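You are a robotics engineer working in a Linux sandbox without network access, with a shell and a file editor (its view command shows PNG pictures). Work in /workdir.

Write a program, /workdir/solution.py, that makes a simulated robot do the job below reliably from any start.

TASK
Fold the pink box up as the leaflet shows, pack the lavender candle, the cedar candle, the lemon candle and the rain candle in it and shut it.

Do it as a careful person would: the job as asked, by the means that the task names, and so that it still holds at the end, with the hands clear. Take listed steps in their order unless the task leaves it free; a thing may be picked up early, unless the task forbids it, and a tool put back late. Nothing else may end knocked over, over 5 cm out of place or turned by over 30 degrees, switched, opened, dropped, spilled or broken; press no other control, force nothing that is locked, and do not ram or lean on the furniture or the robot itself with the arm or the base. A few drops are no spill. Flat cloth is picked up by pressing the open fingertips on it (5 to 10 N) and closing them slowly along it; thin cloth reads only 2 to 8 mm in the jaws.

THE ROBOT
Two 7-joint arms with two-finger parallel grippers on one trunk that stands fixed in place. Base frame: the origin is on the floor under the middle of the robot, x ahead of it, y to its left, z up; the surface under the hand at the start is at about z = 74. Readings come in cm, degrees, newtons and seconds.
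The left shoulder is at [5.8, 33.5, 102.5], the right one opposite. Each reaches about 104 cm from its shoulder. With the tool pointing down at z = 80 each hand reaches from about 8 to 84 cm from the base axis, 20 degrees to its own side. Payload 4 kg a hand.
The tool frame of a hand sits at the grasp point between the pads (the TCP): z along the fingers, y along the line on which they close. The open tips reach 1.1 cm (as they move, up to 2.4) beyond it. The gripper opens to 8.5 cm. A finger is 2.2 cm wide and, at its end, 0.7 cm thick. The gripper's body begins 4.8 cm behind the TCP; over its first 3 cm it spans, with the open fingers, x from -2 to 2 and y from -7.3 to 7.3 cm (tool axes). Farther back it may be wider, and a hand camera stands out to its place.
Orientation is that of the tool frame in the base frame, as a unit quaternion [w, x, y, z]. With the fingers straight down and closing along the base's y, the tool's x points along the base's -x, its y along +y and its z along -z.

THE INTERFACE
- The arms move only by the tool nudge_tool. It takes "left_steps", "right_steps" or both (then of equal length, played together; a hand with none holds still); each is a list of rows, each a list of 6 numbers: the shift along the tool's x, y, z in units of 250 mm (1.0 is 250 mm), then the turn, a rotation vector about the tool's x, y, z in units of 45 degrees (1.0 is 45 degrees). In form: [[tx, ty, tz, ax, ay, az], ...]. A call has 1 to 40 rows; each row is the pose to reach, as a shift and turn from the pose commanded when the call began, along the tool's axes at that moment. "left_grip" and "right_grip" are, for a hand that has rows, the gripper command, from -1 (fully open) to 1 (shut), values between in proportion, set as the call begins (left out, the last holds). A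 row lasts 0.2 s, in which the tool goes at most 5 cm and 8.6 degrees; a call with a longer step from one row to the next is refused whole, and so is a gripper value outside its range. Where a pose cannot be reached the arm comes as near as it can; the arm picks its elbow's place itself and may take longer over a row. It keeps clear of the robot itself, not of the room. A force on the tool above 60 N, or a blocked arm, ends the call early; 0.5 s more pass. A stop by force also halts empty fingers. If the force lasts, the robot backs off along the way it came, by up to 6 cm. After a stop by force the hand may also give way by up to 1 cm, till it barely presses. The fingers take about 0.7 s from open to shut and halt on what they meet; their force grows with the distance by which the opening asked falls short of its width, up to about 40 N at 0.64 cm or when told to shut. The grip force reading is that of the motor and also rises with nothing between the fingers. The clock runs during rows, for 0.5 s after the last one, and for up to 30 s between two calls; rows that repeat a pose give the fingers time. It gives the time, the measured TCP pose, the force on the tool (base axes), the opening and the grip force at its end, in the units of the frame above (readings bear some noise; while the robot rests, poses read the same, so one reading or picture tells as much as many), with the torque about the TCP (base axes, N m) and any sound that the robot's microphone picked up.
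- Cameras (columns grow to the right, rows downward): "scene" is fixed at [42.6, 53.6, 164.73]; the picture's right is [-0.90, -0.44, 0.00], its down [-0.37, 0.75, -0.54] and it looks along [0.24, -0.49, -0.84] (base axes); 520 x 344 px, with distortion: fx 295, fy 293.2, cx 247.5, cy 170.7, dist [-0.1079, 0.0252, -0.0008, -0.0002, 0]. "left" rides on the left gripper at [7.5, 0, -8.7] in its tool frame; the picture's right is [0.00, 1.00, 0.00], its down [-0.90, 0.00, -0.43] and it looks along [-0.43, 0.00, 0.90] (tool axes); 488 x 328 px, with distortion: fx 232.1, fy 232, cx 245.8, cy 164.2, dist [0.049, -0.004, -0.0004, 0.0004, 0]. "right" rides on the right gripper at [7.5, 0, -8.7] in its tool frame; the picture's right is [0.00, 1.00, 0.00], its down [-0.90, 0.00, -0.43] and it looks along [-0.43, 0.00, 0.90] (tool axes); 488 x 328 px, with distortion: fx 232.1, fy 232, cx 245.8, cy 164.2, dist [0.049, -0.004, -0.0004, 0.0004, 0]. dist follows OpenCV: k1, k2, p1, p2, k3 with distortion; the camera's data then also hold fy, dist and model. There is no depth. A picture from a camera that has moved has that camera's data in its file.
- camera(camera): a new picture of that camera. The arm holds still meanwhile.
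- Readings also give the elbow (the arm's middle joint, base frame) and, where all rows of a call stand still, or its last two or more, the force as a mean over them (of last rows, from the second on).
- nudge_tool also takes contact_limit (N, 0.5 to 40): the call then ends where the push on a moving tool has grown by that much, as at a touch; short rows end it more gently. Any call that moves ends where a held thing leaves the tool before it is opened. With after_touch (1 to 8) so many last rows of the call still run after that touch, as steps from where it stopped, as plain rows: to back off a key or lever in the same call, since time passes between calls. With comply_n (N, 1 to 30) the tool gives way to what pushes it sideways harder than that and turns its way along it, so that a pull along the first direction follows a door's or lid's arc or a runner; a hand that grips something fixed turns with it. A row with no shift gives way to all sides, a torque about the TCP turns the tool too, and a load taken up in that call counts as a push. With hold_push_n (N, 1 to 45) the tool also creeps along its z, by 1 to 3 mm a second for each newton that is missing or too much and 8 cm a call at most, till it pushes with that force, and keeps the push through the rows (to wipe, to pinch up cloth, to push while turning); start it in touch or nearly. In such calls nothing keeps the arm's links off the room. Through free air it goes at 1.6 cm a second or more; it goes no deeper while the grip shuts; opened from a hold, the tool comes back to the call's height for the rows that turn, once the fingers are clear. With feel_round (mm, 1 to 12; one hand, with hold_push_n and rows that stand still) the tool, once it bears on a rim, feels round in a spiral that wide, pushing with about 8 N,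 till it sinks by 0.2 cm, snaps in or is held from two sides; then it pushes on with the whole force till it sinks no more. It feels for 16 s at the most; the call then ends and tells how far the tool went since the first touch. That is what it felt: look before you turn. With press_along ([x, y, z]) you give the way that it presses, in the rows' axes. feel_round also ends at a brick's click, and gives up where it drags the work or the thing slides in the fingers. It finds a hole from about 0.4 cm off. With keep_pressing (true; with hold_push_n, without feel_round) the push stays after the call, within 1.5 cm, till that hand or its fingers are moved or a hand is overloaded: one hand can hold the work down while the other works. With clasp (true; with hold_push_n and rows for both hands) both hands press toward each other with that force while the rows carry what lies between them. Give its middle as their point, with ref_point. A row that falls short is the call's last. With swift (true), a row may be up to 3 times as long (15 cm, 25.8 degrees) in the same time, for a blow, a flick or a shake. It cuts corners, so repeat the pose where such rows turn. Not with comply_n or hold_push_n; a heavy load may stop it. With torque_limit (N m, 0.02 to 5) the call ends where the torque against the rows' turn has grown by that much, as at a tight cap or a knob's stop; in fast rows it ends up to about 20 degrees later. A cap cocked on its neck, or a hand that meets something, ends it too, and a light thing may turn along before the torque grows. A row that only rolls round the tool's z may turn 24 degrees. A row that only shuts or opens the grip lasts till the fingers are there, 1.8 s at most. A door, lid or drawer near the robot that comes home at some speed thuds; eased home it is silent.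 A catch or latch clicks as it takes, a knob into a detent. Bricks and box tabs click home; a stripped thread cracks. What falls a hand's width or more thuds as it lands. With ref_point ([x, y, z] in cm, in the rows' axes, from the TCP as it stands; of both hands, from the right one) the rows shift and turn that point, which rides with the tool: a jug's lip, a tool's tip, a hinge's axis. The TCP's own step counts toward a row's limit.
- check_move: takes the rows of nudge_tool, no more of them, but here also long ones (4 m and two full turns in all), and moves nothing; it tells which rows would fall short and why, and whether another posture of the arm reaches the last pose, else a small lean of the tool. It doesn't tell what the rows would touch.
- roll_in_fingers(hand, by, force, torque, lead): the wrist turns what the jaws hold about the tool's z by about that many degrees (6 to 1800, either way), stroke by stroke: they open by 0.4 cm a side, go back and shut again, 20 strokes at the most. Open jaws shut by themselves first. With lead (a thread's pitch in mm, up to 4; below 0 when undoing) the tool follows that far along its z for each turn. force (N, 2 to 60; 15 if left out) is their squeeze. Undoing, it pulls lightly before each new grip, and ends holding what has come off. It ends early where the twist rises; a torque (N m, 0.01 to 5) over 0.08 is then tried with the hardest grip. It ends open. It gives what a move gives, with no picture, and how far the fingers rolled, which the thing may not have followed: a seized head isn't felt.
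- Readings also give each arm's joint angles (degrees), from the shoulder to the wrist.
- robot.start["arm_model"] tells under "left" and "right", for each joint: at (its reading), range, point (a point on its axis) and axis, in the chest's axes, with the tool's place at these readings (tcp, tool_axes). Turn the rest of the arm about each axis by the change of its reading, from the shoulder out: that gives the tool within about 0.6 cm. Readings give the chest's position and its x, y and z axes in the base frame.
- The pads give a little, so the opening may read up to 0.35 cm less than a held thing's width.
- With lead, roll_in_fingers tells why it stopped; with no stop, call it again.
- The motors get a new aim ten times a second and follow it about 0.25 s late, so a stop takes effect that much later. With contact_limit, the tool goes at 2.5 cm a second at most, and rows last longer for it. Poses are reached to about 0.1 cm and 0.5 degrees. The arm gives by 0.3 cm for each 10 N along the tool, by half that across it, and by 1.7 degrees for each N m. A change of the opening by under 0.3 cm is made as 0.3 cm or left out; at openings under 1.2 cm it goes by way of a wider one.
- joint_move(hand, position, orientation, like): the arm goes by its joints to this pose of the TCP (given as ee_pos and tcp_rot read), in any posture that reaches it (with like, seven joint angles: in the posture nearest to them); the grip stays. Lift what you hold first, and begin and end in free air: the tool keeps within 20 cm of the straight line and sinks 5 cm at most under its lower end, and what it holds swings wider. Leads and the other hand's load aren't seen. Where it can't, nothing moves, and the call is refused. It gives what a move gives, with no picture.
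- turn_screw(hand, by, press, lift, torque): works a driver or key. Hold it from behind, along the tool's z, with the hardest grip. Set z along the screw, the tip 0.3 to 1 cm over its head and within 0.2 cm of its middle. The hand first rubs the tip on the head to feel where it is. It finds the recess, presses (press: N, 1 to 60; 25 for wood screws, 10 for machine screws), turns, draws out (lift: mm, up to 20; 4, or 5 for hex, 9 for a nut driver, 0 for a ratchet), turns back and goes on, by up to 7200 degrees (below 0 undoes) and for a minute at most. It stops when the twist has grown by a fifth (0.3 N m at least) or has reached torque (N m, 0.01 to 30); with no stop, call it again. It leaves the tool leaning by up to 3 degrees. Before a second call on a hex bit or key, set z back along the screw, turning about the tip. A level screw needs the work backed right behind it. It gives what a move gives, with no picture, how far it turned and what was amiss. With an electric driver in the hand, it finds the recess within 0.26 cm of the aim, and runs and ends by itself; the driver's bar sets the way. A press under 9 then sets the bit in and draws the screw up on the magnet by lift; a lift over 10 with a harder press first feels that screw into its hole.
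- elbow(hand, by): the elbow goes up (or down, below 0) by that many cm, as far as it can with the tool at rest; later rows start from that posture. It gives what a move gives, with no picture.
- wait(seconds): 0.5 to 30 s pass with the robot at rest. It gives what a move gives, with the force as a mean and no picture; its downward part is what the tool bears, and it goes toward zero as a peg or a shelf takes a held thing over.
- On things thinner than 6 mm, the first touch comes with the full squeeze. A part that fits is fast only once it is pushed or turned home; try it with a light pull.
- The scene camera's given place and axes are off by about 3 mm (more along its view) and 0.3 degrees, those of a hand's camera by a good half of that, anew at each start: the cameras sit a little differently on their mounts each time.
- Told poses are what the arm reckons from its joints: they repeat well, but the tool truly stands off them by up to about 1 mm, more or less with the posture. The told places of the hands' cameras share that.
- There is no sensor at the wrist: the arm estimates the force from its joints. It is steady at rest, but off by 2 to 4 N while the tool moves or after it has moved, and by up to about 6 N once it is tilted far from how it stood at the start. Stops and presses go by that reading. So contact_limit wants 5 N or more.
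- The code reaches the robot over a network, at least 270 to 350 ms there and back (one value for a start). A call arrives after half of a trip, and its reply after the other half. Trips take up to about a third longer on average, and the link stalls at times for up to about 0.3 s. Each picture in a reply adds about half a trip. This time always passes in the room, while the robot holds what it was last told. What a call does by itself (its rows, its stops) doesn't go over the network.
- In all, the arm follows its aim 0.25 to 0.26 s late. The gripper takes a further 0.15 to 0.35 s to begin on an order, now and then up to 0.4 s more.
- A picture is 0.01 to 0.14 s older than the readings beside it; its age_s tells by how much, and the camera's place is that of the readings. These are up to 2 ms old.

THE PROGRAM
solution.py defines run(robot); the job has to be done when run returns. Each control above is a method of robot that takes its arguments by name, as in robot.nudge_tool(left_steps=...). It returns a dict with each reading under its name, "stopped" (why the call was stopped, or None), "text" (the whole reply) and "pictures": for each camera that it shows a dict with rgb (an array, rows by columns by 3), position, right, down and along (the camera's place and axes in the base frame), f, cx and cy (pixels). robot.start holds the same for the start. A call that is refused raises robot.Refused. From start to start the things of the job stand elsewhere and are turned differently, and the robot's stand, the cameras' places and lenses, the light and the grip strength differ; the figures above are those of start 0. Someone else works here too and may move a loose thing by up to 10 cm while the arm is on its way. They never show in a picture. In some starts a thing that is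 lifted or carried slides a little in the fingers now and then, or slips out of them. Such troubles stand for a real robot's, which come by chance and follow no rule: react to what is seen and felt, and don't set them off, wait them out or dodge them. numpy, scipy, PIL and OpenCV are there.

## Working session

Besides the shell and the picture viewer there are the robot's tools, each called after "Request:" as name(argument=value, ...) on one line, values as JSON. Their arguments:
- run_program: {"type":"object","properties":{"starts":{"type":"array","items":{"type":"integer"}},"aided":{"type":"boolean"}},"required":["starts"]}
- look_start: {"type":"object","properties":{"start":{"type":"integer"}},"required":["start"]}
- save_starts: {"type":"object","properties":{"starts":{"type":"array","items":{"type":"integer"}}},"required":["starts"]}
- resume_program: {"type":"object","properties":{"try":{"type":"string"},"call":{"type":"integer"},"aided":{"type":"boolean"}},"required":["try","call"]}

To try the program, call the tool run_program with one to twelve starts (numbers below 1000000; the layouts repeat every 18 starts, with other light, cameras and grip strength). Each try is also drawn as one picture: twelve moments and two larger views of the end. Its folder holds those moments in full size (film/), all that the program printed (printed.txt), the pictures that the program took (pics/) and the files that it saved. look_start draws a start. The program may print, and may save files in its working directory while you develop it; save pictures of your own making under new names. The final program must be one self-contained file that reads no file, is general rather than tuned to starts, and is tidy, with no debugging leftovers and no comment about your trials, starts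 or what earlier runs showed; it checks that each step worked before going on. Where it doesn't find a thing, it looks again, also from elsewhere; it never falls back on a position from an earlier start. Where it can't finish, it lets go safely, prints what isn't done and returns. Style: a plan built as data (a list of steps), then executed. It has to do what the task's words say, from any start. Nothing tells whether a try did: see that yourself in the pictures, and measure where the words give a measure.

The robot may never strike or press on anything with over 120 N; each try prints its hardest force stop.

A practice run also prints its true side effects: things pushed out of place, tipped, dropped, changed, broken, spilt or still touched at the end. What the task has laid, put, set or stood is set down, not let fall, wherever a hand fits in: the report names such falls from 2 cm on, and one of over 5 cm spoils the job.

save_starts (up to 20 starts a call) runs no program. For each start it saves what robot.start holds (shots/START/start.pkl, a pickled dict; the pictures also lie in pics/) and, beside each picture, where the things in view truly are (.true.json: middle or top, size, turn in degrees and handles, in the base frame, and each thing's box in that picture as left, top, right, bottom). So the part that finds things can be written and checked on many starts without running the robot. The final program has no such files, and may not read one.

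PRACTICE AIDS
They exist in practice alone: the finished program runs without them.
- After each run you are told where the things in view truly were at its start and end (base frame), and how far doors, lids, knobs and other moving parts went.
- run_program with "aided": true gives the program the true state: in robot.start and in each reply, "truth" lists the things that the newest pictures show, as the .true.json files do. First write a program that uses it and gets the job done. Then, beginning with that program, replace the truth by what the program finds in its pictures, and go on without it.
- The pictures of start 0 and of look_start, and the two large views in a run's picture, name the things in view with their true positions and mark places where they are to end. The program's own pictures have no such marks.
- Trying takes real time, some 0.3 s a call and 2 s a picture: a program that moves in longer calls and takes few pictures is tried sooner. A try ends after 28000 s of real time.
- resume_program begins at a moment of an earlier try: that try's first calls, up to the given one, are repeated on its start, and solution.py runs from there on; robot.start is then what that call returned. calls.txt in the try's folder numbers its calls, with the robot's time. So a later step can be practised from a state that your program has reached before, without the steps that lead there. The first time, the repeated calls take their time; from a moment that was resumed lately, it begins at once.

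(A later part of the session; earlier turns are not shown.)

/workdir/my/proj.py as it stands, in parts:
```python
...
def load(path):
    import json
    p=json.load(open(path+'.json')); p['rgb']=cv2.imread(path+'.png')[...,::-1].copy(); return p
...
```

```bash
cd /workdir; cat my/e10.py; echo ------; cat my/e17.py
```

```text
EDGE=48.55
def RNs(s,a=40): return lean(s*Y,12,lean(-X,a))
def yaw_of(B): return np.degrees(np.arctan2(B.R[1,0],B.R[0,0]))
def two_drag(A,G,pl=(0,0),pr=(0,-24),depth=0.6):
    B=true_box(A.last); RL,RR=lean(Y,5),lean(-Y,10)
    A.go(left=[B.tip((*pl,9),RL),B.tip((*pl,1),RL)],right=[B.tip((*pr,9),RR),B.tip((*pr,1),RR)])
    A.go(left=[B.tip((*pl,0.26-depth),RL)],right=[B.tip((*pr,0.26-depth),RR)],step=0.3); show(A,'pressed')
    A.go(left=[G.tip((*pl,0.26-depth),RL)],right=[G.tip((*pr,0.26-depth),RR)],step=0.5,turn=1); show(A,'dragged')
    A.go(left=[G.tip((*pl,9),RL)],right=[G.tip((*pr,9),RR)]); show(A,'up')
def s_slide(A):
    A.go(right=[([55,-25,92],lean(-Y,20))],left=[([53,0,92],lean(Y,10))])
    for i in range(3):
        B=true_box(A.last); G=Box([EDGE+4.0,7],0); print('box',B.o,yaw_of(B))
        if abs(B.o[0]-G.o[0])<0.3 and abs(yaw_of(B))<1: break
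        two_drag(A,G)
def press(A,h,B,xy,R,depth=1.2,above=9):
    A.go(**{h:[B.tip((*xy,above),R),B.tip((*xy,1.2),R)]})
    A.go(**{h:[B.tip((*xy,0.26-depth+0.72*abs(R[2,1])+1.1*abs(R[2,0])),R)]},step=0.3); show(A,'press')
def s_tip2(A):
    B=true_box(A.last); RN=RNs(1)
    press(A,'right',B,(10.2,-24),lean(-Y,25,lean(X,0)))
    A.go(left=[B.tip((-18,-21,8),RN),B.tip((-17,-21,-2),RN),B.tip((-12.2,-21,-2),RN)]); show(A,'below')
    path=[fold_pose(B,(7.75,-21,0.13),-X,19.75,a,RN,1.8) for a in range(-5,66,5)]
    A.go(left=path,step=1.5); show(A,'tip'); A.cam('scene')
    A.go(left=path[::-1]+[B.tip((-12.2,-21,-2),RN)],step=1.5); show(A,'down')
    up(A,'right',9); show(A,'free')
def s_nw(A):
    B=true_box(A.last)
    press(A,'right',B,(2.5,-27),lean(-Y,30))
    B=true_box(A.last)
    path=[fold_pose(B,(-7.75,-22,0.13),-X,4.25,a,RNs(1,40-max(0,a-80)*0.45)) for a in list(range(-10,151,10))]
    A.go(left=[B.tip((-16,-22,-2),RNs(1))]+path[:13],step=0.7); show(A,'110')
    for i in range(13,len(path)):
        A.go(left=[path[i]],step=0.4); show(A,f'{i*10-10}')
    A.go(left=path[:6:-1]+[B.tip((-13,-22,5),RNs(1)),B.tip((-13,-20,12),RNs(1,20))],step=1.5); show(A,'released')
    up(A,'right',9)
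def s_fw(A):
    B=true_box(A.last)
    RF=lean(-Y,20,lean(X,0))
    A.go(right=[B.tip((14,-25,8),RF)],left=[B.tip((-2,-19,12),lean(Y,25))])
    press(A,'left',B,(-2,-19),lean(Y,25))
    B=true_box(A.last)
    A.go(right=[B.tip((14,-25,0.5),RF)]); show(A,'beside')
    path=[fold_pose(B,(7.75,-24.5,0.13),X,4.25,a,RF,zmin=0.4) for a in list(range(10,151,10))]
    A.go(right=path[:11],step=0.6); show(A,'110')
    for i in range(11,len(path)):
        A.go(right=[path[i]],step=0.4); show(A,f'{i*10+10}')
    A.go(right=path[:5:-1]+[B.tip((12,-25,9),RF)],step=1.5); show(A,'released')
def run(robot):
    A=Arms(robot)
    for f in STAGES:
        f(A); print('== end of',f.__name__,'call',A.n)
STAGES=[s_slide,s_tip2,s_nw,s_fw]
------
def RD(a=40,b=12): return lean(-Y,b,lean(-X,a,D))
def s_bw(A):
    up(A,'left',4); A.sync('left')
    B=true_box(A.last)
    press(A,'left',B,(0,-2),lean(Y,12),above=3)
    B=true_box(A.last)
    p=B.p(-12,-22,18); R0=lean(-Y,10,lean(-X,20))
    A.go(right=[(p,R0)])
    A.go(right=[(p,lean(-Y,10,lean(-X,20,rot(Z,a)@D2))) for a in (90,180)])
    R=RD()
    def F(a,gap=0,x=-6.9):
        t=np.radians(a); d=-Y*np.cos(t)+Z*np.sin(t); n=Y*np.sin(t)+Z*np.cos(t)
        c=np.array([x,-8.65,0.13])+4.0*d-(0.13+gap+np.interp(a,[0,45,90],[1.7,1.7,1.0]))*n
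        return B.tip(c,R)
    A.go(right=[B.tip((-12,-12.6,10),R),F(0,0.5,-11)])
    A.go(right=[F(0,0.5)],step=1); show(A,'below')
    path=[F(a) for a in range(0,101,10)]
    for i,j in ((0,2),(2,4),(4,7),(7,9),(9,10)):
        A.go(right=path[i:j],step=0.8); show(A,f'{j*10-10}')
    A.go(right=path[9:2:-1]+[F(25,0.5),F(25,0.5,-12)],step=1.5); show(A,'released')
    A.go(right=[B.tip((-14,-14,12),R),(p+[0,-5,8],lean(-Y,10,lean(-X,10,D)))])
    A.go(right=[(p+[0,-5,8],lean(-Y,10,rot(Z,a)@D)) for a in (-90,-180)])
    up(A,'left',12); show(A,'free'); A.cam('scene')
def s_back(A):
    B=true_box(A.last); G=Box([EDGE+14,B.o[1]],0)
    P=lambda B,x,z: B.tip((x,-2,z),D2,8.5)
    A.go(left=[P(B,-11.5,12)],lg=8.5)
    A.go(left=[P(B,-11.5,2.5),P(B,-9.4,2.5)],step=2)
    A.go(left=[P(G,-9.4,2.5)],step=1); show(A,'pushed')
    A.go(left=[P(G,-11.5,2.5),P(G,-11.5,15)]); show(A,'up')
T0={'lavender':(66.6,41.9),'cedar':(58.1,38.6),'lemon':(62.7,-34.8),'rain':(74.3,-32.1)}
def s_pack(A):
    B=true_box(A.last)
    for n,h,sx,sy in (('lavender','left',1,1),('cedar','left',-1,1),('rain','right',1,-1),('lemon','right',-1,-1)):
        c=T0[n]; s=1 if h=='left' else -1
        Rg=rot(Z,45*sx*sy)@D2
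        hi=74+(14 if h=='left' else 24)
        A.go(**{h:[([c[0],c[1],hi],Rg),([c[0],c[1],82],Rg)],h[0]+'g':8.5})
        A.go(**{h:[([c[0],c[1],76.6],Rg)]},step=1.5)
        A.go(**{h[0]+'g':4.6})
        Q=B.R@Rg
        A.go(**{h:[([c[0],c[1],hi],Rg),(B.p(3.1*sx,3.1*sy,hi-74),Q),(B.p(3.1*sx,3.1*sy,8),Q)]})
        A.go(**{h:[(B.p(3.1*sx,3.1*sy,2.95),Q)]},step=1)
        A.go(**{h[0]+'g':6.0})
        A.go(**{h:[(B.p(3.1*sx,3.1*sy,hi-74),Q)]},step=3)
        if sx<0: A.go(**{h:[([58,s*30,hi],D2)],h[0]+'g':0})
    A.cam('scene'); show(A,'packed',A.lastcam)
def corner(B,y,z,t):
    return B.tip((0,y,z),lean(Y,t),0,(0,0.72))
def s_shut1(A):
    B=Box([62.55,7.0],0); B=true_box(A.last) if 'pink box' in tr(A.last) else B
    RL=lean(Y,45)
    L=lambda z,dy=0: B.tip((0,8.5+dy,z),RL,0,(0,-0.72))
    A.go(left=[L(10),L(6.5)]); A.go(left=[L(4.7)],step=0.3); show(A,'hold'); print(A.last['left_joint angles'])
    B=true_box(A.last); print(B.o,yaw_of(B))
    def P(beta,t,back=0,s=1.2):
        b=np.radians(beta); d=-Y*np.cos(b)+Z*np.sin(b); n=Y*np.sin(b)+Z*np.cos(b)
        c=np.array([0,-8.65,0.13])+(5.15-s)*d-0.13*n-back*Y
        return B.tip(c,lean(-Y,t),8.5,(0,4.25))
    A.go(right=[B.tip((0,-38,20),lean(-Y,40),8.5),B.tip((0,-36,10),lean(-Y,70),8.5),P(45,70,22)],rg=8.5); show(A,'behind'); print(A.last['right_joint angles'])
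    A.go(right=[P(45,70,0)],step=1.5); show(A,f'in')
    A.go(right=[P(70,70),P(88,62),P(89,50),P(89,42)],step=0.7,turn=3); show(A,f't 42')
    A.go(left=[L(6.5,0.5),B.tip((0,12.5,7),lean(Y,25))],step=1); show(A,'left off')
    A.go(right=[P(89,27)],step=0.7,turn=3); show(A,f't 27'); A.cam('left'); A.cam('right')
STAGES=[s_bw,s_back,s_pack,s_shut1]
```

```bash
cd /workdir; cat my/e14.py; echo ------; cat my/e15.py; echo -----; cat my/e16.py; echo ----; cat runs/028_start0/printed.txt | tail -30; cat my/last.sh my/pics.py
```

```text
def s_top(A):
    B=true_box(A.last)
    A.go(left=[B.tip((0,8.2,12),D2),B.tip((0,8.2,6.0),D2)],lg=0)
    for z in (5.3,4.9,4.5):
        A.go(left=[B.tip((0,8.2,z),D2)],step=0.2); show(A,f'press {z}')
    A.go(left=[B.tip((0,8.2,10),D2)]); show(A,'up')
def s_shut(A):
    B=true_box(A.last)
    RL=lean(Y,20,rot(Z,90)@D2)
    L=lambda z,dy=0: B.tip((0,7.65+dy,z),RL,0,(-1.1,0))
    A.go(left=[L(10),L(6.5)]); A.go(left=[L(5.0)],step=0.3); show(A,'horn'); print(A.last['left_joint angles'])
    p=B.p(-10,-36,20)
    A.go(right=[(p,lean(-Y,30,D))]); print(A.last['right_joint angles'])
    A.go(right=[(p,lean(-Y,30,rot(Z,a)@D)) for a in (-90,-180)],rg=8.5); print(A.last['right_joint angles'])
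    def P(beta,t,back=0,s=1.2):
        b=np.radians(beta); d=-Y*np.cos(b)+Z*np.sin(b); n=Y*np.sin(b)+Z*np.cos(b)
        c=np.array([0,-8.65,0.13])+(5.15-s)*d-0.13*n-back*Y
        return B.tip(c,lean(-Y,t),8.5,(0,4.25))
    A.go(right=[B.tip((0,-36,12),lean(-Y,75),8.5),P(36,75,20)]); show(A,'behind'); print(A.last['right_joint angles'])
    for back in (10,4,0):
        A.go(right=[P(36,75,back)],step=1.5); show(A,f'back {back}')
    for b,t in ((55,75),(70,72),(80,68),(88,62)):
        A.go(right=[P(b,t)],step=0.7,turn=3); show(A,f'beta {b}')
    for t in (50,40,32,27,22):
        A.go(right=[P(89,t)],step=0.7,turn=3); show(A,f't {t}')
    A.cam('scene'); A.cam('right')
    A.go(left=[L(6,0.5),L(9,3)],step=1); show(A,'horn off')
    for t in (17,12,9,6):
        A.go(right=[P(89,t)],step=0.7,turn=2); show(A,f't {t}')
    p,R=A.cmd['right']
    A.go(right=[(p+B.R@[0,-1,0.5],R),(p+B.R@[0,-2,8],R)],step=0.5); show(A,'off')
    wait(A,10); show(A,'later'); A.cam('scene'); A.cam('right')
STAGES=[s_top,s_shut]
------
def s_shut(A):
    B=Box([54.1,8.2],2)
    RL=lean(Y,20,rot(Z,90)@D2)
    L=lambda z,dy=0: B.tip((0,7.65+dy,z),RL,0,(-1.1,0))
    def P(beta,t,back=0,s=1.2):
        b=np.radians(beta); d=-Y*np.cos(b)+Z*np.sin(b); n=Y*np.sin(b)+Z*np.cos(b)
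        c=np.array([0,-8.65,0.13])+(5.15-s)*d-0.13*n-back*Y
        return B.tip(c,lean(-Y,t),8.5,(0,4.25))
    for t in (19,16,14):
        A.go(right=[P(89,t)],step=0.7,turn=2); show(A,f't {t}')
    A.go(left=[L(6,0.5),L(9,3)],step=1); show(A,'horn off')
    for t in (12,10,8,6):
        A.go(right=[P(89,t)],step=0.7,turn=2); show(A,f't {t}')
    p,R=A.cmd['right']
    A.go(right=[(p+B.R@[0,-1,0.5],R)],step=0.5); show(A,'off')
    A.go(right=[(p+B.R@[0,-2,8],R)],step=0.5); show(A,'off')
    wait(A,10); show(A,'later'); A.cam('scene'); A.cam('right')
STAGES=[s_shut]
-----
def ear_pose(B,sx,sy,psi,phi,R,r=4.0,z=3.0,gap=0):
    f,s=np.radians(phi),np.radians(psi)
    u=np.array([sx*np.cos(f),0,np.sin(f)]); n=np.array([-sx*np.sin(f),0,np.cos(f)])
    e=sy*Y*np.cos(s)+n*np.sin(s); m=-sy*Y*np.sin(s)+n*np.cos(s); m[2]=0; m=unit(m)
    c=np.array([sx*8.15,sy*8.35,0.13])+4.3*u+r*e
    k=R.T@m; off=0.13+0.3+abs(k[0])*0.8+abs(k[1])*0.85+gap
    c=c-m*off
    tip=c+R[:,2]*(z-c[2])/R[2,2]
    return B.tip(tip,R)
def s_flap(A):
    B=true_box(A.last)
    R=lean(-Y,45,lean(-X,8)); x=-5.6
    F=lambda a,x,s=1.3: fold_pose(B,(x,-30.1,0.13),-Y,4.35,a,R,s)
    out=lambda P,d: (P[0]+B.R@np.array(d),P[1])
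    A.go(right=[B.tip((10,-30,12),lean(-Y,30)),B.tip((x,-37,10),R),out(F(-10,x),(0,-3,3))])
    A.go(right=[out(F(-10,x),(0,-3,0)),F(-10,x)],step=1); show(A,'below')
    path=[F(a,x) for a in range(0,101,10)]
    A.go(right=path,step=0.7); show(A,'100')
    A.go(right=path[:2:-1]+[B.tip((x,-38,3),R),B.tip((x,-36,10),R)],step=1.5); show(A,'released')
    up(A,'left',10)
def s_be(A):
    B=true_box(A.last)
    press(A,'left',B,(0,0),lean(Y,15),above=11)
    for sx in (1,-1):
        B=true_box(A.last); R=lean(-Y,8)
        p0=ear_pose(B,sx,-1,70,89,R,gap=0.5)
        A.go(right=[(p0[0]+[0,0,7],R),p0])
        path=[ear_pose(B,sx,-1,a,89,R) for a in range(80,171,10)]
        A.go(right=path,step=0.8); show(A,'top')
        back=path[::-1]+[p0]
        A.go(right=back+[(back[-1][0]+[0,0,7],back[-1][1])],step=1.5); show(A,'released')
def s_bw(A):
    B=true_box(A.last)
    R=lean(-Y,45,lean(-X,8)); x=-6
    F=lambda a,x: fold_pose(B,(x,-8.65,0.13),-Y,21.45,a,R,2.5)
    out=lambda P,d: (P[0]+B.R@np.array(d),P[1])
    A.go(right=[B.tip((x,-38,10),R),out(F(-2,x),(0,-5,5)),out(F(-2,x),(0,-5,0)),F(-2,x)],step=2); show(A,'below')
    path=[F(a,np.interp(a,[10,40],[x,0])) for a in range(0,101,5)]
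    for i,j in ((0,3),(3,5)):
        A.go(right=path[i:j],step=1.5); show(A,f'{j*5-5}')
STAGES=[s_flap,s_be,s_bw]
----
off left 1.05 0.1 [-4.4, 61.8, -53.1, 89.0, 48.6, 48.0, -59.9]
#3 press: L[53.6 5.5 76.6] F[-6.2 5.8 18.1] R[48.3 -4.7 86.3] F[-0.7 2.0 -1.2] E[42.7 36.6 122.8] | ([53.6, 7.0, 74.1], 179.0, 0) fS=90 nS=90 fBE=90 nBE=89 IW=85 BW=0 FW=90 WT=94 nW=82 LID=-0 fW=86 FLAP=53
#7 below: L[53.9 5.4 76.6] F[-2.1 3.1 17.6] R[44.7 -6.0 73.5] F[-7.3 0.2 -3.1] E[42.7 36.6 122.8] | ([53.8, 6.9, 74.1], -180.0, 0) nBE=89 fS=90 nS=90 fBE=90 BW=1 IW=85 nW=82 FW=90 WT=94 LID=-1 fW=86 FLAP=53
#8 10: L[54.0 5.3 76.6] F[-0.9 2.3 16.8] R[44.9 -6.2 74.6] F[-3.6 2.6 -7.7] E[42.7 36.6 122.8] | ([53.9, 6.8, 74.1], -179.0, 0) nBE=89 fS=90 nS=90 fBE=90 BW=15 IW=85 nW=82 FW=90 WT=94 LID=-1 fW=86 FLAP=53
#9 30: L[54.1 5.3 76.7] F[1.2 0.5 15.3] R[44.8 -6.3 76.1] F[-5.1 1.6 -7.7] E[42.7 36.6 122.8] | ([54.0, 6.8, 74.1], -179.0, 0) nBE=89 fS=90 nS=90 fBE=90 BW=32 IW=85 nW=82 FW=90 WT=94 LID=-1 fW=86 FLAP=53
#10 60: L[54.2 5.3 76.7] F[2.7 0.6 14.9] R[44.8 -5.4 78.4] F[-6.8 -1.4 -4.9] E[42.7 36.6 122.8] | ([54.1, 6.8, 74.1], -178.0, 0) nBE=89 nS=90 fS=90 BW=63 fBE=90 nW=82 IW=85 FW=90 WT=94 LID=-0 fW=86 FLAP=53
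#11 80: L[54.2 5.3 76.7] F[2.7 0.5 15.0] R[45.0 -4.0 79.7] F[-3.1 -2.9 -2.2] E[42.7 36.6 122.8] | ([54.1, 6.8, 74.1], -178.0, 0) nBE=89 BW=86 nS=90 fS=90 fBE=90 nW=82 IW=85 FW=90 WT=94 LID=1 fW=86 FLAP=53
#12 90: L[54.1 5.4 76.7] F[2.4 2.0 15.0] R[45.0 -3.4 79.9] F[-5.5 -6.9 -1.0] E[42.7 36.6 122.8] | ([54.1, 7.0, 74.1], -178.0, 0) nBE=90 BW=90 nS=90 fS=90 fBE=90 nW=82 IW=85 FW=90 WT=94 LID=1 fW=86 FLAP=53
#13 released: L[54.1 5.4 76.7] F[2.1 2.0 15.3] R[39.8 -6.4 75.6] F[0.4 0.8 -0.7] E[42.7 36.6 122.8] | ([54.1, 7.0, 74.1], -178.0, 0) nS=90 fS=90 nBE=89 fBE=90 BW=32 IW=85 FW=90 WT=94 nW=82 LID=-1 fW=86 FLAP=53
#16 free: L[53.6 5.5 87.5] F[-0.4 2.1 -1.3] R[41.4 -19.8 100.0] F[-1.3 0.7 -1.4] E[39.3 37.9 127.8] | ([53.8, 7.0, 74.1], -178.0, 0) WT=94 nS=90 nBE=89 fS=90 fBE=90 IW=85 FW=90 BW=32 FLAP=53 nW=82 LID=-1 fW=86
== end of s_bw call 17
#20 pushed: L[53.2 5.1 77.5] F[-1.7 0.8 -0.6] R[41.4 -19.8 100.0] F[-1.4 0.4 -1.2] E[42.1 30.0 123.8] | ([62.6, 6.7, 74.1], 180.0, 0) nS=90 nBE=89 BW=28 IW=85 WT=94 FW=90 fBE=90 fS=90 nW=82 LID=-2 FLAP=53
#21 up: L[51.1 5.0 90.1] F[-0.4 1.1 -2.1] R[41.4 -19.8 100.0] F[-1.5 0.6 -0.9] E[37.5 31.7 130.4] | ([62.6, 6.7, 74.1], 180.0, 0) nS=90 nBE=89 WT=94 nW=82 IW=85 FW=90 BW=28 fBE=90 fS=90 LID=-2 FLAP=53
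== end of s_back call 21
   >> 40 ['right hand out of reach, approached as far as the arm can: row 15 (row 15: joint 4 at its end (1 is at the sho']
off right 16.56 0.3 [27.5, 69.3, -38.1, 1.1, 37.6, 109.9, -74.0]
   >> 43 ['right hand out of reach, approached as far as the arm can: row 8 (row 8: joint 4 at its end (1 is at the shoul']
off right 2.6 0.6 [31.3, 71.2, -31.3, 1.1, 31.3, 107.3, -77.6]
#52 packed: L[58.1 29.9 88.0] F[0.1 0.8 -0.9] R[58.0 -30.0 97.9] F[0.4 1.7 -0.1] E[34.5 47.4 129.9] | ([62.6, 6.7, 74.1], 180.0, 0) FLAP=53 IW=85 nW=82 LID=-2 nS=90 fW=86 fS=90 nBE=89 BW=28 fBE=90
== end of s_pack call 52
#54 hold: L[62.8 16.4 81.3] F[-3.8 4.3 7.1] R[58.0 -30.0 97.9] F[0.6 2.2 -0.7] E[39.3 57.4 110.8] | ([62.6, 6.7, 74.1], 180.0, 0) IW=85 fS=90 nS=90 FLAP=53 fBE=90 nBE=89 BW=28 nW=82 LID=-2 fW=86
[-34.9, 79.4, -71.6, 77.0, 30.7, 53.1, -17.0]
[62.646164    6.71239643 74.        ] -0.5607525303987024
#55 behind: L[62.8 16.4 81.3] F[-3.8 4.2 7.9] R[62.3 -26.3 81.1] F[-1.3 -3.0 1.3] E[39.3 57.4 110.8] | ([62.6, 6.7, 74.1], 180.0, 0) IW=85 FLAP=53 LID=-2 fS=90 nS=90 nW=82 fW=86 fBE=90 nBE=89 BW=28
[-45.4, 87.4, -59.7, 65.8, -4.2, 67.3, 20.8]
#56 in: L[62.8 16.4 80.8] F[-2.2 2.8 -2.9] R[62.5 -4.4 81.1] F[-1.4 -2.2 0.2] E[39.3 57.4 110.6] | ([63.0, 9.9, 74.1], 180.0, 0) IW=85 LID=3 BW=74 nBE=89 fBE=90 nW=82 nS=90 fS=90 fW=86 FLAP=53
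#57 t 42: L[62.8 16.4 80.8] F[-2.4 2.9 -2.8] R[62.6 0.2 81.7] F[-0.4 -2.8 0.7] E[39.3 57.4 110.6] | ([63.0, 12.6, 74.1], 179.0, 0) IW=85 BW=90 LID=8 nBE=90 fBE=90 nS=90 fS=90 nW=82 fW=86 FLAP=53
#58 left off: L[62.9 20.2 83.2] F[-1.5 2.0 -1.2] R[62.6 0.2 81.7] F[-0.6 -2.7 0.1] E[39.2 51.6 120.5] | ([63.0, 12.6, 74.1], 179.0, 0) BW=90 IW=85 LID=7 nBE=90 fBE=90 nW=82 fW=86 nS=90 fS=90 FLAP=53
#59 t 27: L[62.9 20.2 83.1] F[-1.5 2.3 -1.2] R[62.6 1.1 81.0] F[-0.9 -1.1 0.4] E[39.2 51.6 120.5] | ([63.0, 14.5, 74.1], 179.0, 0) BW=90 IW=85 nBE=90 LID=5 fBE=90 nS=90 fS=90 nW=82 fW=86 FLAP=53
== end of s_shut1 call 61
R=$(ls -d /workdir/runs/* | tail -1); echo $R; sed -e 's/=-0/=0/g' -e 's/ [A-Za-z]*=0\b//g' -e 's/\[\]$//' $R/printed.txt | cut -c1-${1:-220}
import sys,glob,os
from PIL import Image
R=sorted(glob.glob('/workdir/runs/*'))[-1] if len(sys.argv)<2 or sys.argv[1]=='-' else glob.glob('/workdir/runs/'+sys.argv[1]+'*')[0]
fs=[f for f in sorted(glob.glob(R+'/pics/*.png')) if not os.path.basename(f).startswith('000')]
if len(sys.argv)>2: fs=eval('fs['+sys.argv[2]+']')
sc=float(sys.argv[3]) if len(sys.argv)>3 else 1
from PIL import ImageDraw
w,h=int(520*sc),int(344*sc); n=max(1,1600//w)
W=Image.new('RGB',(w*min(n,len(fs)),h*((len(fs)+n-1)//n)))
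for i,f in enumerate(fs):
    im=Image.open(f); im=im.resize((int(im.width*sc),int(im.height*sc)),Image.LANCZOS); ImageDraw.Draw(im).text((3,3),os.path.basename(f),fill=(255,255,0)); W.paste(im,(i%n*w,i//n*h))
W.save('/workdir/my/z.png'); print(R,len(fs))
```

View /workdir/start0/pics/000_scene.png

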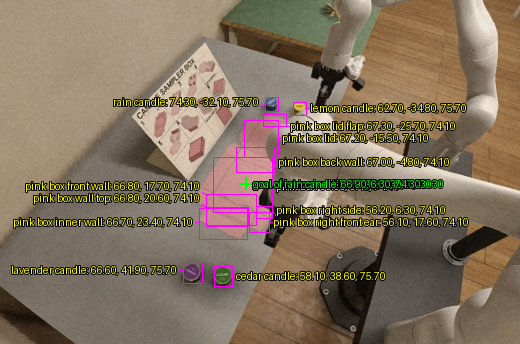

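```bash
cd /workdir; cat shots/0/pics/000_scene.true.json | python3 -c "
import json,sys
d=json.load(sys.stdin)
for t in (d if isinstance(d,list) else d.get('things',d)): print(t)
"; cat my/e5.py; echo -----; cat my/e6.py; echo -----; cat my/e7.py; echo ----; cat my/e8.py
```

```text
{'name': 'pink box', 'centre': [66.9, 6.4, 74.1], 'size': [16.3, 17.3, 0.3], 'yaw': -179.0, 'tilt': 0, 'foot_top_z': [74.0, 74.3], 'box': [213, 157, 272, 212]}
{'name': 'lavender candle', 'centre': [66.6, 41.9, 75.7], 'size': [5.1, 5.1, 3.4], 'yaw': 0.0, 'tilt': 0, 'foot_top_z': [74.0, 77.4], 'box': [183, 263, 202, 283]}
{'name': 'pink box inside', 'top': [66.9, 6.3, 74.3], 'size': [13.6, 13.6], 'yaw': -179.0}
{'name': 'cedar candle', 'centre': [58.1, 38.6, 75.7], 'size': [5.1, 5.1, 3.4], 'yaw': -152.0, 'tilt': 0, 'foot_top_z': [74.0, 77.4], 'box': [214, 266, 232, 286]}
{'name': 'lemon candle', 'centre': [62.7, -34.8, 75.7], 'size': [5.1, 5.1, 3.4], 'yaw': -153.0, 'tilt': 0, 'foot_top_z': [74.0, 77.4], 'box': [293, 102, 306, 115]}
{'name': 'rain candle', 'centre': [74.3, -32.1, 75.7], 'size': [5.1, 5.1, 3.4], 'yaw': 71.0, 'tilt': 0, 'foot_top_z': [74.0, 77.4], 'box': [265, 97, 278, 111]}
{'name': 'pink box right lid wing', 'centre': [57.5, -15.9, 74.1], 'handles': [[56.0, -17.1, 74.1]], 'moves': 'turns', 'axis': [-0.01, 1.0, 0.0], 'pivot': [59.5, -15.6, 74.1], 'now': 0.0, 'shut_open': [90.0, 0.0]}
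{'name': 'pink box right front ear', 'centre': [56.1, 17.6, 74.1], 'handles': [[56.5, 19.9, 74.1]], 'moves': 'turns', 'axis': [1.0, 0.01, 0.0], 'pivot': [56.1, 14.7, 74.1], 'now': -0.0, 'shut_open': [90.0, 0.0], 'box': [249, 212, 269, 232]}
{'name': 'pink box right back ear', 'centre': [56.3, -4.8, 74.1], 'handles': [[56.8, -7.0, 74.1]], 'moves': 'turns', 'axis': [-1.0, -0.01, 0.0], 'pivot': [56.2, -2.0, 74.1], 'now': 0.0, 'shut_open': [90.0, 0.0]}
{'name': 'pink box lid', 'centre': [67.2, -15.5, 74.1], 'moves': 'turns', 'axis': [-1.0, -0.01, 0.0], 'pivot': [67.1, -7.3, 74.1], 'now': 0.0, 'shut_open': [90.0, 0.0], 'box': [244, 120, 278, 157]}
{'name': 'pink box lid flap', 'centre': [67.3, -25.7, 74.1], 'handles': [[67.3, -27.1, 74.1]], 'moves': 'turns', 'axis': [-1.0, -0.01, 0.0], 'pivot': [67.2, -23.6, 74.1], 'now': 0.0, 'shut_open': [90.0, 0.0], 'box': [263, 114, 286, 126]}
{'name': 'pink box inner wall', 'centre': [66.7, 23.4, 74.1], 'handles': [[66.7, 25.1, 74.1]], 'moves': 'turns', 'axis': [1.0, 0.01, 0.0], 'pivot': [66.8, 20.9, 74.1], 'now': -0.0, 'shut_open': [90.0, 0.0], 'box': [199, 208, 247, 239]}
{'name': 'pink box back wall', 'centre': [67.0, -4.8, 74.1], 'moves': 'turns', 'axis': [-1.0, -0.01, 0.0], 'pivot': [67.0, -2.2, 74.1], 'now': -0.0, 'shut_open': [90.0, 0.0], 'box': [236, 147, 274, 172]}
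{'name': 'pink box wall top', 'centre': [66.8, 20.6, 74.1], 'moves': 'turns', 'axis': [1.0, 0.01, 0.0], 'pivot': [66.8, 20.2, 74.1], 'now': -0.0, 'shut_open': [90.0, 0.0], 'box': [206, 207, 248, 226]}
{'name': 'pink box front wall', 'centre': [66.8, 17.7, 74.1], 'moves': 'turns', 'axis': [1.0, 0.01, 0.0], 'pivot': [66.8, 15.1, 74.1], 'now': -0.0, 'shut_open': [90.0, 0.0], 'box': [206, 194, 256, 225]}
{'name': 'pink box right side', 'centre': [56.2, 6.3, 74.1], 'moves': 'turns', 'axis': [-0.01, 1.0, 0.0], 'pivot': [58.8, 6.4, 74.1], 'now': -0.0, 'shut_open': [90.0, 0.0], 'box': [256, 206, 272, 218]}
EDGE=48.55
def s_slide(A):
    flip(A)
    A.go(right=[([40,-25,100],D2)],lg=8.5)
    for i in range(4):
        B=true_box(A.last); G=Box([EDGE+5.2,B.o[1]],0)
        yaw=np.degrees(np.arctan2(B.R[1,0],B.R[0,0])); print('box',B.o,yaw)
        if abs(B.o[0]-G.o[0])<0.4 and abs(yaw)<1.5: break
        hold(A,'left',B,(1,-5.5),D2,0.3,8.5,3)
        p,R=A.cmd['left']; q,Q=G.tip((1,-5.5,0),D2,8.5); q[2]=p[2]; q+=0.3*unit(q-p)
        A.go(left=[(q,Q)],step=0.5,turn=1); show(A,f'slid')
        up(A,'left',3)
    up(A,'left',4); A.go(lg=0)
RN=rot(X,12)@rot(Y,-40)@D2
def s_tip(A):
    B=true_box(A.last)
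    hold(A,'left',B,(10.6,2),lean(Y,25,lean(X,5)),0.9)
    A.go(right=[B.tip((-18,-5,8),RN),B.tip((-18,-5,-2),RN),B.tip((-13.5,-5,-2),RN)]); show(A,'below')
    path=[fold_pose(B,(8.15,-5,0.13),-X,21.45,a,RN,1.8) for a in range(0,66,5)]
    A.go(right=path,step=1.5); show(A,'tip'); A.cam('scene');A.cam('right')
    A.go(right=path[::-1]+[B.tip((-13.5,-5,-2),RN)],step=1.5); show(A,'down')
    up(A,'left',8); show(A,'free')
def s_near(A):
    B=true_box(A.last)
    hold(A,'left',B,(2.5,4.5),lean(Y,30),0.9)
    B=true_box(A.last)
    path=[fold_pose(B,(-8.15,-3,0.13),-X,5.15,a,rot(X,12)@rot(Y,-40+max(0,a-80)*0.3)@D2) for a in list(range(0,131,10))+[134,138]]
    A.go(right=[B.tip((-16,-3,-2),RN)]+path[:13],step=0.7); show(A,'120')
    for i in range(13,16):
        A.go(right=[path[i]],step=0.4); show(A,f'{i}')
    wait(A,10); show(A,'held')
    A.go(right=path[:6:-1]+[B.tip((-13,-3,5),RN),B.tip((-13,-6,12),RN)],step=1.5); show(A,'released')
    up(A,'left',10)
def s_far(A):
    B=true_box(A.last)
    RF=lean(Y,20,lean(X,5))
    A.go(left=[B.tip((15.2,4,8),RF)],right=[B.tip((-2,-4.5,12),lean(-Y,30))])
    hold(A,'right',B,(-2,-4.5),lean(-Y,30),0.9)
    B=true_box(A.last)
    path=[fold_pose(B,(8.05,3,0.13),X,5.15,a,RF,zmin=0.4) for a in list(range(10,131,10))+[134,138]]
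    A.go(left=[B.tip((15.2,3,0.5),RF)]); show(A,'beside')
    for i in range(5):
        A.go(left=[path[i]],step=0.5); show(A,f'{i*10+10}')
    A.go(left=path[5:12],step=0.7); show(A,'120')
    for i in range(12,15):
        A.go(left=[path[i]],step=0.4); show(A,f'{i}')
    A.go(left=path[:5:-1]+[B.tip((12,3,9),RF)],step=1.5); show(A,'released')
    A.cam('scene'); A.cam('left')
def run(robot):
    A=Arms(robot)
    for f in STAGES:
        f(A); print('== end of',f.__name__,'call',A.n)
STAGES=[s_slide,s_tip,s_near,s_far]
-----
def ear_pose(B,sx,sy,psi,phi,R,r=4.0,z=3.0,gap=0):
    f,s=np.radians(phi),np.radians(psi)
    u=np.array([sx*np.cos(f),0,np.sin(f)]); n=np.array([-sx*np.sin(f),0,np.cos(f)])
    e=sy*Y*np.cos(s)+n*np.sin(s); m=-sy*Y*np.sin(s)+n*np.cos(s); m[2]=0; m=unit(m)
    c=np.array([sx*8.15,sy*8.35,0.13])+4.3*u+r*e
    k=R.T@m; off=0.13+0.3+abs(k[0])*0.8+abs(k[1])*0.85+gap
    c=c-m*off
    tip=c+R[:,2]*(z-c[2])/R[2,2]
    return B.tip(tip,R)
def ear(A,B,h,sx,sy,R,top=160):
    p0=ear_pose(B,sx,sy,0,80,R,gap=1.2)
    A.go(**{h:[(p0[0]+[0,0,6],p0[1]),p0]}); show(A,'beside')
    path=[ear_pose(B,sx,sy,a,np.interp(a,[0,40,90,150],[82,88,82,72]),R) for a in range(0,top+1,10)]
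    A.go(**{h:path[:5]},step=0.8); show(A,'40')
    A.go(**{h:path[5:10]},step=0.8); show(A,'90')
    A.go(**{h:path[10:14]},step=0.8); show(A,'130')
    for i in range(14,len(path)):
        A.go(**{h:[path[i]]},step=0.8); show(A,f'{i*10}')
    back=path[:7:-1]
    A.go(**{h:back+[(back[-1][0]+[0,0,6],back[-1][1])]},step=1.5); show(A,'released')
def s_fe(A):
    B=true_box(A.last)
    R=lean(Y,8)
    ear(A,B,'left',1,1,R)
    B=true_box(A.last)
    ear(A,B,'left',-1,1,R)
    A.go(left=[B.tip((0,14,16),lean(Y,15))]); A.cam('left'); A.cam('scene')
def run(robot):
    A=Arms(robot)
    for f in STAGES:
        f(A); print('== end of',f.__name__,'call',A.n)
STAGES=[s_fe]
-----
def s_sides(A):
    B=true_box(A.last)
    for sx in (1,-1):
        R=lean(Y,10,lean(X*sx,8))
        P=lambda x,z: B.tip((sx*x,4,z),R)
        A.go(left=[P(12.5,10),P(12.5,3.6),P(11,3.6)]); A.go(left=[P(9.35,3.6)],step=0.5); show(A,'side in')
        A.go(left=[P(11.5,3.6),P(11.5,10)],step=2); show(A,'side')
def s_pre(A):
    B=true_box(A.last)
    R=lean(Y,45,lean(-X,8)); x=-7.2
    up(A,'right',6)
    F=lambda a,x,s=1.3: fold_pose(B,(x,14.43,0.13),Y,5.0,a,R,s)
    out=lambda P,d: (P[0]+B.R@np.array(d),P[1])
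    A.go(left=[B.tip((x,22,10),R),out(F(-10,x),(0,3,0)),F(-10,x)]); show(A,'below')
    RH=lean(-Y,42)
    hold(A,'right',B,(0,14.75),RH,0.9,above=8)
    path=[F(a,x) for a in range(0,41,10)]
    A.go(left=path,step=0.8); show(A,'40')
    A.go(left=path[::-1]+[out(F(0,x),(0,3,0)),out(F(0,x),(0,3,3))],step=1.5); show(A,'released')
    B=true_box(A.last)
    A.go(right=[B.tip((0,14.4,2),RH),B.tip((0,11.3,1.5),RH)],step=1); show(A,'holder off')
    A.go(right=[B.tip((0,11.3,-0.5),RH)],step=0.4); show(A,'holder on')
    B=true_box(A.last)
    A.go(left=[out(F(0,x),(0,3,0)),F(0,x)])
    path=[F(a,np.interp(a,[50,90],[x,-1])) for a in range(0,141,10)]
    for i,j in ((0,5),(5,10),(10,12),(12,13)):
        A.go(left=path[i:j],step=0.8); show(A,f'{j*10-10}')
    A.go(left=path[12:6:-1]+[B.tip((x,21,4),R)],step=2); show(A,'released')
    up(A,'right',8)
    B=true_box(A.last)
    hold(A,'right',B,(-1,-4),lean(-Y,30),0.9,above=8)
def s_fw(A):
    B=true_box(A.last)
    R=lean(Y,45,lean(-X,8)); x=-7.2
    out=lambda P,d: (P[0]+B.R@np.array(d),P[1])
    path=[fold_pose(B,(x,8.65,0.13),Y,5.9,a,R,1.5) for a in range(-10,71,10)]
    A.go(left=[out(path[0],(0,3,0)),path[0]]); show(A,'below')
    A.go(left=path[:5],step=1); show(A,'30')
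    A.go(left=path[5:],step=1); show(A,'70')
    A.go(left=path[:4:-1]+[B.tip((x,19,2),R)],step=2); show(A,'released')
def s_roll(A):
    B=true_box(A.last); w=4.5
    P=lambda y,z,t,w=w: B.tip((0,y,z),lean(Y,t),w,(0,-w/2))
    A.go(left=[P(19,2,50),P(17,1.6,50)],lg=w); show(A,'behind')
    A.go(left=[P(14.5,1.6,50),P(12,3.0,50)],step=1); show(A,'a')
    A.go(left=[P(9.1,3.9,50)],step=0.7); show(A,'b')
    for t in (35,20,5):
        A.go(left=[P(9.05,3.8,t)],step=0.7,turn=4); show(A,f'lean {t}')
    A.go(left=[P(9.2,3.8,-10)],step=0.5,turn=4); show(A,'lean -10')
    for w,z,t in ((3.9,3.0,-8),(3.2,2.2,-5),(2.3,1.6,-2),(1.5,1.3,0),(0.95,1.3,0)):
        if w<2 and w>1: up(A,'right',6); show(A,'holder off')
        A.go(left=[P(9.0-t*0.045,z,t,w)]*5,lg=w); show(A,f'w {w} {A.last["left_width"]} {A.last["left_gripper_force"]}')
    A.go(lg=2.5); show(A,'open')
    A.go(left=[P(10,10,0,2.5),B.tip((-4,0,18),D2)]); show(A,'up'); A.cam('left')
def run(robot):
    A=Arms(robot)
    for f in STAGES:
        f(A); print('== end of',f.__name__,'call',A.n)
STAGES=[s_sides,s_pre,s_fw,s_roll]
----
def run(robot):
    A=Arms(robot)
    B=true_box(A.last)
    A.go(left=[B.tip((0,8.2,10),D2),B.tip((0,8.2,6.0),D2)],lg=0); show(A,'above')
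    for z in (5.3,4.9,4.5,4.1):
        A.go(left=[B.tip((0,8.2,z),D2)],step=0.2); show(A,f'press {z}')
    A.go(left=[B.tip((0,8.2,10),D2)]); show(A,'up')
    A.go(left=[B.tip((-6,2,12),lean(-Y,15))]); show(A,'look'); A.cam('left')
```

```bash
cd /workdir; for r in 024 025 026; do echo == $r; cut -c1-230 runs/${r}_start0/printed.txt | tail -22; done
```

```text
== 024
off left 1.07 0.4 [-6.0, 60.9, -52.7, 91.3, 48.6, 46.2, -60.8]
#2 press: L[53.2 6.6 76.6] F[-4.4 5.6 19.8] R[52.4 -30.7 83.7] F[-1.6 -1.1 0.0] E[42.2 37.6 123.4] | ([53.2, 7.2, 74.1], -180.0, 0) fS=90 nS=90 IW=85 FW=90 WT=94 fBE=81 nBE=78 fFE=90 FLAP=93 BW=0
[-31.0, 38.8, -87.4, 127.1, 70.5, 50.6, -98.2]
[-26.9, 59.5, -104.2, 126.8, 79.2, 77.6, 73.1]
[17.6, 75.3, -55.0, 138.4, 131.1, 91.1, 12.3]
#6 below: L[53.4 6.5 76.6] F[-1.3 4.4 17.3] R[44.6 -6.0 73.5] F[-6.1 0.4 -2.8] E[42.2 37.6 123.4] | ([53.4, 7.1, 74.1], -179.0, 0) nBE=78 nS=90 fS=90 IW=85 FW=90 WT=94 BW=0 nW=82 fBE=81 fFE=90
#7 30: L[53.7 6.4 76.9] F[1.7 1.6 17.0] R[44.6 -6.5 75.9] F[-4.0 -1.7 -11.2] E[42.2 37.6 123.5] | ([53.7, 6.9, 74.4], -177.0, 1) nBE=78 nS=89 fS=90 IW=87 FW=89 WT=93 nW=82 fBE=81 BW=16 fFE=90
off right 1.21 1.6 [10.1, 65.4, -59.4, 134.2, 124.2, 79.4, 23.5]
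#8 60: L[53.7 6.4 77.4] F[-1.3 4.6 25.7] R[44.5 -6.1 77.8] F[-6.1 -9.8 -13.6] E[42.0 37.8 123.8] | ([53.7, 7.0, 74.9], -177.0, 5) nBE=79 nS=88 fS=89 IW=97 FW=90 nW=82 WT=82 fBE=81 BW=23 fFE=90
off right 1.74 2.2 [11.0, 64.4, -61.1, 132.4, 120.7, 79.5, 25.1]
#9 80: L[53.8 6.8 77.5] F[0.7 5.0 19.8] R[44.4 -5.2 78.7] F[-9.2 -15.3 -12.2] E[41.9 37.9 123.8] | ([53.8, 7.3, 74.9], -178.0, 5) nBE=82 nS=88 fS=88 IW=103 FW=90 nW=82 WT=76 fBE=83 BW=34 fFE=90
#10 90: L[53.7 6.9 76.7] F[1.5 7.8 16.5] R[44.9 -2.4 80.5] F[-8.4 -8.2 -8.1] E[42.2 37.7 123.5] | ([53.9, 7.6, 74.2], -177.0, 0) nBE=90 BW=90 nS=88 nW=82 fS=88 IW=103 FW=90 WT=76 fBE=90 fFE=90
#11 100: L[53.8 7.2 76.7] F[2.4 10.8 18.2] R[44.9 -1.8 80.5] F[-9.3 -11.1 -9.5] E[42.1 37.7 123.5] | ([54.1, 8.0, 74.2], -179.0, 0) nBE=90 BW=90 nS=88 nW=82 fS=88 IW=103 fBE=90 FW=90 WT=76 fFE=90
off right 1.59 2.2 [18.0, 70.1, -58.7, 140.2, 127.3, 90.4, 12.1]
#12 released: L[53.8 6.9 76.7] F[3.2 8.0 15.7] R[40.2 -5.0 77.2] F[-1.8 1.0 -1.3] E[42.2 37.6 123.5] | ([54.1, 7.7, 74.1], -178.0, 0) nS=88 fS=88 IW=103 nBE=84 FW=90 WT=76 fBE=83 BW=34 fFE=90 nW=82
[11.3, 50.8, -76.5, 141.7, 103.7, 82.5, 21.2]
#14 free: L[53.2 6.6 87.7] F[-0.9 2.1 -1.3] R[37.7 -7.2 87.8] F[-1.8 1.8 -1.1] E[38.6 39.0 128.4] | ([53.8, 7.6, 74.1], -178.0, 0) nW=82 WT=76 nS=88 IW=103 fS=88 nBE=84 FW=90 fBE=83 fFE=90 BW=34
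== end of s_bw call 15
== 025
#13 back 0: L[53.9 17.1 81.8] F[-1.5 3.6 16.5] R[54.2 -4.3 80.8] F[-0.3 -3.2 1.1] E[35.1 44.0 130.9] | ([54.1, 8.2, 74.1], -178.0, 0) WT=80 IW=99 FW=90 BW=82 LID=0 fFE=90 nBE=89 fBE=89 nW=82 fW=86
#14 beta 55: L[53.9 17.1 81.8] F[-1.6 4.0 16.8] R[54.2 -3.4 81.7] F[-0.4 -2.8 0.9] E[35.1 44.0 130.9] | ([54.1, 8.2, 74.2], -178.0, 0) WT=80 IW=99 FW=90 BW=86 LID=1 fFE=90 nBE=89 fBE=89 nW=82 fW=86
#15 beta 70: L[53.9 17.1 81.8] F[-0.6 4.3 16.9] R[54.2 -2.3 82.2] F[-0.9 -2.1 1.3] E[35.1 44.0 130.9] | ([54.1, 8.2, 74.3], -178.0, 1) WT=80 IW=99 FW=90 BW=90 LID=4 fFE=90 nBE=90 fBE=90 nW=82 fW=86
#16 beta 80: L[53.9 17.1 81.8] F[-0.7 4.6 17.2] R[54.2 -1.4 82.3] F[-0.3 -3.2 1.4] E[35.1 44.0 130.9] | ([54.1, 8.2, 74.3], -178.0, 1) WT=80 IW=99 FW=90 BW=90 LID=13 fFE=90 nBE=90 fBE=90 nW=82 fW=86
#17 beta 88: L[53.9 17.2 81.8] F[-1.3 5.4 17.2] R[54.1 -0.4 82.4] F[-0.9 -3.0 0.9] E[35.0 44.0 130.9] | ([54.1, 8.3, 74.4], -178.0, 2) WT=80 IW=99 FW=90 BW=90 LID=24 nBE=90 fFE=90 fBE=90 nW=82 fW=86
#18 t 50: L[53.9 17.1 81.8] F[-1.2 4.9 16.5] R[54.0 0.5 82.1] F[-1.0 -3.4 0.6] E[35.1 44.0 130.9] | ([54.1, 8.2, 74.3], -178.0, 1) WT=80 IW=99 FW=90 BW=90 LID=40 nBE=90 fFE=90 fBE=90 FLAP=93 nW=82
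#19 t 40: L[53.9 17.1 81.8] F[-0.8 4.3 16.6] R[54.1 1.2 81.8] F[-0.3 -2.9 1.8] E[35.1 44.0 130.9] | ([54.1, 8.2, 74.2], -178.0, 0) WT=80 IW=99 FW=90 BW=90 LID=52 FLAP=93 nBE=90 fFE=90 fBE=90 nW=87
#20 t 32: L[53.9 17.1 81.8] F[-0.9 4.2 16.6] R[54.0 1.7 81.3] F[-2.1 -1.9 1.8] E[35.1 44.0 130.9] | ([54.1, 8.2, 74.2], -178.0, 0) WT=80 FLAP=93 BW=90 IW=99 FW=90 LID=62 nBE=90 fFE=90 fBE=90 nW=87
#21 t 27: L[53.9 17.1 81.8] F[-1.0 4.9 17.0] R[54.1 1.9 81.2] F[-1.2 -3.6 2.8] E[35.1 44.0 130.9] | ([54.1, 8.2, 74.1], -178.0, 0) WT=80 FLAP=98 BW=90 IW=99 FW=90 LID=66 nBE=90 fFE=90 fBE=90 nW=87
#22 t 22: L[53.9 17.1 81.8] F[-1.0 4.9 17.1] R[54.0 2.1 80.8] F[-0.6 -1.2 1.9] E[35.1 44.0 130.9] | ([54.1, 8.2, 74.1], -178.0, 0) FLAP=108 WT=80 BW=90 IW=99 FW=90 LID=73 nBE=90 fBE=90 fFE=90 nW=87
#25 horn off: L[53.4 20.1 84.9] F[-0.6 1.3 -2.2] R[54.0 2.2 80.7] F[-1.4 -0.4 1.0] E[32.6 46.2 132.3] | ([54.0, 8.4, 74.1], -178.0, 0) BW=90 FLAP=94 LID=74 nBE=90 fBE=90 FW=90 nW=87 fW=87 nS=89 fS=89
#26 t 17: L[53.4 20.1 84.8] F[-0.7 1.3 -2.3] R[54.1 2.6 81.0] F[-1.6 -1.6 7.4] E[32.6 46.1 132.3] | ([54.2, 8.6, 74.1], -178.0, 0) BW=90 FLAP=95 LID=74 nBE=90 fBE=90 FW=90 nW=87 fW=87 nS=89 fS=89
off right 1.11 1.3 [13.7, 53.0, -32.4, 78.8, 19.5, 47.1, -43.3]
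#27 t 12: L[53.3 20.1 84.8] F[-0.7 1.2 -2.2] R[54.2 2.9 81.1] F[-2.6 -1.8 14.6] E[32.6 46.1 132.3] | ([54.2, 8.6, 74.1], -178.0, 0) LID=79 BW=86 FLAP=89 nBE=89 fBE=89 FW=90 nW=87 fW=87 nS=89 fS=89
off right 1.45 1.7 [16.5, 53.1, -30.6, 76.6, 20.1, 49.9, -45.1]
#28 t 9: L[53.3 20.1 84.8] F[-0.6 1.3 -2.3] R[54.1 3.2 81.2] F[-1.9 0.3 17.9] E[32.6 46.1 132.3] | ([54.2, 8.6, 74.1], -178.0, 0) LID=79 FLAP=89 BW=86 nBE=89 fBE=89 FW=90 nW=87 fW=87 nS=89 fS=89
off right 1.8 1.9 [19.1, 53.3, -29.0, 74.3, 20.9, 52.9, -46.5]
#29 t 6: L[53.4 20.1 84.9] F[-0.6 1.2 -2.3] R[54.1 3.4 81.3] F[-4.0 1.0 22.6] E[32.6 46.1 132.3] | ([54.2, 8.6, 74.1], -178.0, 0) LID=79 FLAP=89 BW=86 nBE=89 fBE=89 FW=90 nW=87 fW=87 nS=89 fS=89
off right 1.71 2.0 [17.1, 48.1, -30.9, 72.0, 20.0, 62.1, -45.2]
#30 off: L[53.4 20.1 84.8] F[-0.6 1.2 -2.2] R[54.1 1.1 87.7] F[1.1 0.3 -1.8] E[32.6 46.1 132.3] | ([54.1, 12.0, 74.2], -178.0, 0) LID=55 FW=90 nW=82 fW=86 FLAP=89 BW=66 nBE=88 fBE=88 nS=89 fS=89
#31 later: L[53.4 20.1 84.8] F[-0.7 1.3 -2.2] R[54.1 1.0 87.7] F[1.1 0.2 -1.5] E[32.6 46.1 132.3] | ([54.1, 12.0, 74.1], -178.0, 0) LID=55 FW=90 nW=82 fW=86 FLAP=89 BW=66 nBE=88 fBE=88 nS=89 fS=89
== end of s_shut call 33
== 026
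#1 t 19: L[53.8 17.1 81.8] F[-1.1 5.0 17.1] R[54.1 3.0 80.5] F[-1.1 -3.5 3.1] E[35.1 44.0 130.9] | ([54.1, 8.2, 74.1], -178.0, 0) FLAP=111 WT=80 LID=78 IW=99 FW=90 BW=90 nBE=90 fFE=90 fBE=90 nW=87
#2 t 16: L[53.8 17.1 81.8] F[-1.3 5.1 17.4] R[54.3 3.2 80.5] F[-1.4 -1.2 3.8] E[35.1 44.0 130.9] | ([54.1, 8.2, 74.1], -178.0, 0) WT=80 FLAP=114 LID=79 IW=99 FW=90 BW=90 nBE=90 fFE=90 fBE=90 nW=88
#3 t 14: L[53.8 17.1 81.8] F[-0.9 4.9 16.9] R[54.3 3.3 80.4] F[-0.7 -1.4 5.0] E[35.1 44.0 130.9] | ([54.1, 8.2, 74.1], -178.0, 0) WT=80 FLAP=117 LID=81 IW=99 FW=90 BW=90 nBE=90 fFE=90 fBE=90 nW=88
#4 horn off: L[53.4 20.6 84.0] F[-1.7 1.2 -1.2] R[54.3 3.3 80.2] F[-0.1 -0.3 2.1] E[33.1 46.5 131.7] | ([54.1, 8.8, 74.1], -178.0, 0) BW=90 LID=84 WT=80 FLAP=95 nBE=90 fBE=90 FW=90 IW=99 fFE=90 nW=88
#5 t 12: L[53.4 20.6 83.9] F[-1.6 1.1 -1.3] R[54.3 3.4 80.0] F[0.9 2.0 2.1] E[33.2 46.5 131.6] | ([54.1, 8.9, 74.1], -178.0, 0) BW=90 LID=86 WT=80 nBE=90 fBE=90 FLAP=93 FW=90 IW=99 fFE=90 nW=88
#6 t 10: L[53.4 20.6 84.0] F[-1.6 1.2 -1.3] R[54.2 3.4 79.8] F[0.2 1.4 1.5] E[33.2 46.5 131.6] | ([54.1, 8.9, 74.1], -178.0, 0) BW=90 LID=89 WT=80 nBE=90 fBE=90 FLAP=93 FW=90 IW=99 fFE=90 nW=88
#7 t 8: L[53.4 20.6 84.0] F[-1.6 1.2 -1.3] R[54.2 3.5 79.8] F[0.2 0.6 3.2] E[33.2 46.5 131.6] | ([54.1, 8.9, 74.1], -178.0, 0) BW=90 LID=90 WT=80 nBE=90 fBE=90 FW=90 FLAP=93 IW=99 fFE=90 nW=88
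#8 t 6: L[53.4 20.6 84.0] F[-1.7 1.2 -1.2] R[54.3 3.5 79.7] F[-0.9 0.5 3.1] E[33.2 46.5 131.6] | ([54.1, 8.9, 74.1], -178.0, 0) BW=90 LID=92 WT=80 nBE=90 fBE=90 FW=90 IW=99 FLAP=93 fFE=90 nW=88
#9 off: L[53.4 20.6 83.9] F[-1.7 1.1 -1.2] R[54.3 2.5 80.0] F[-0.1 0.6 -0.1] E[33.2 46.5 131.6] | ([54.0, 8.4, 74.1], -178.0, 0) BW=90 LID=91 WT=80 fBE=90 nBE=90 FW=90 IW=99 FLAP=92 fFE=90 fW=88
#10 off: L[53.4 20.6 83.9] F[-1.6 1.2 -1.3] R[54.4 1.6 87.7] F[0.5 1.4 -0.1] E[33.2 46.5 131.6] | ([54.0, 8.5, 74.1], -178.0, 0) FLAP=92 WT=80 LID=71 FW=90 IW=99 fFE=90 BW=85 fW=88 fBE=89 nW=88
#11 later: L[53.4 20.6 83.9] F[-1.7 1.1 -1.3] R[54.4 1.6 87.6] F[0.4 1.3 -0.1] E[33.2 46.5 131.6] | ([54.0, 8.5, 74.1], -178.0, 0) WT=80 LID=66 FLAP=92 FW=90 IW=99 fFE=90 BW=84 fW=88 nW=88 fBE=89
== end of s_shut call 13
```

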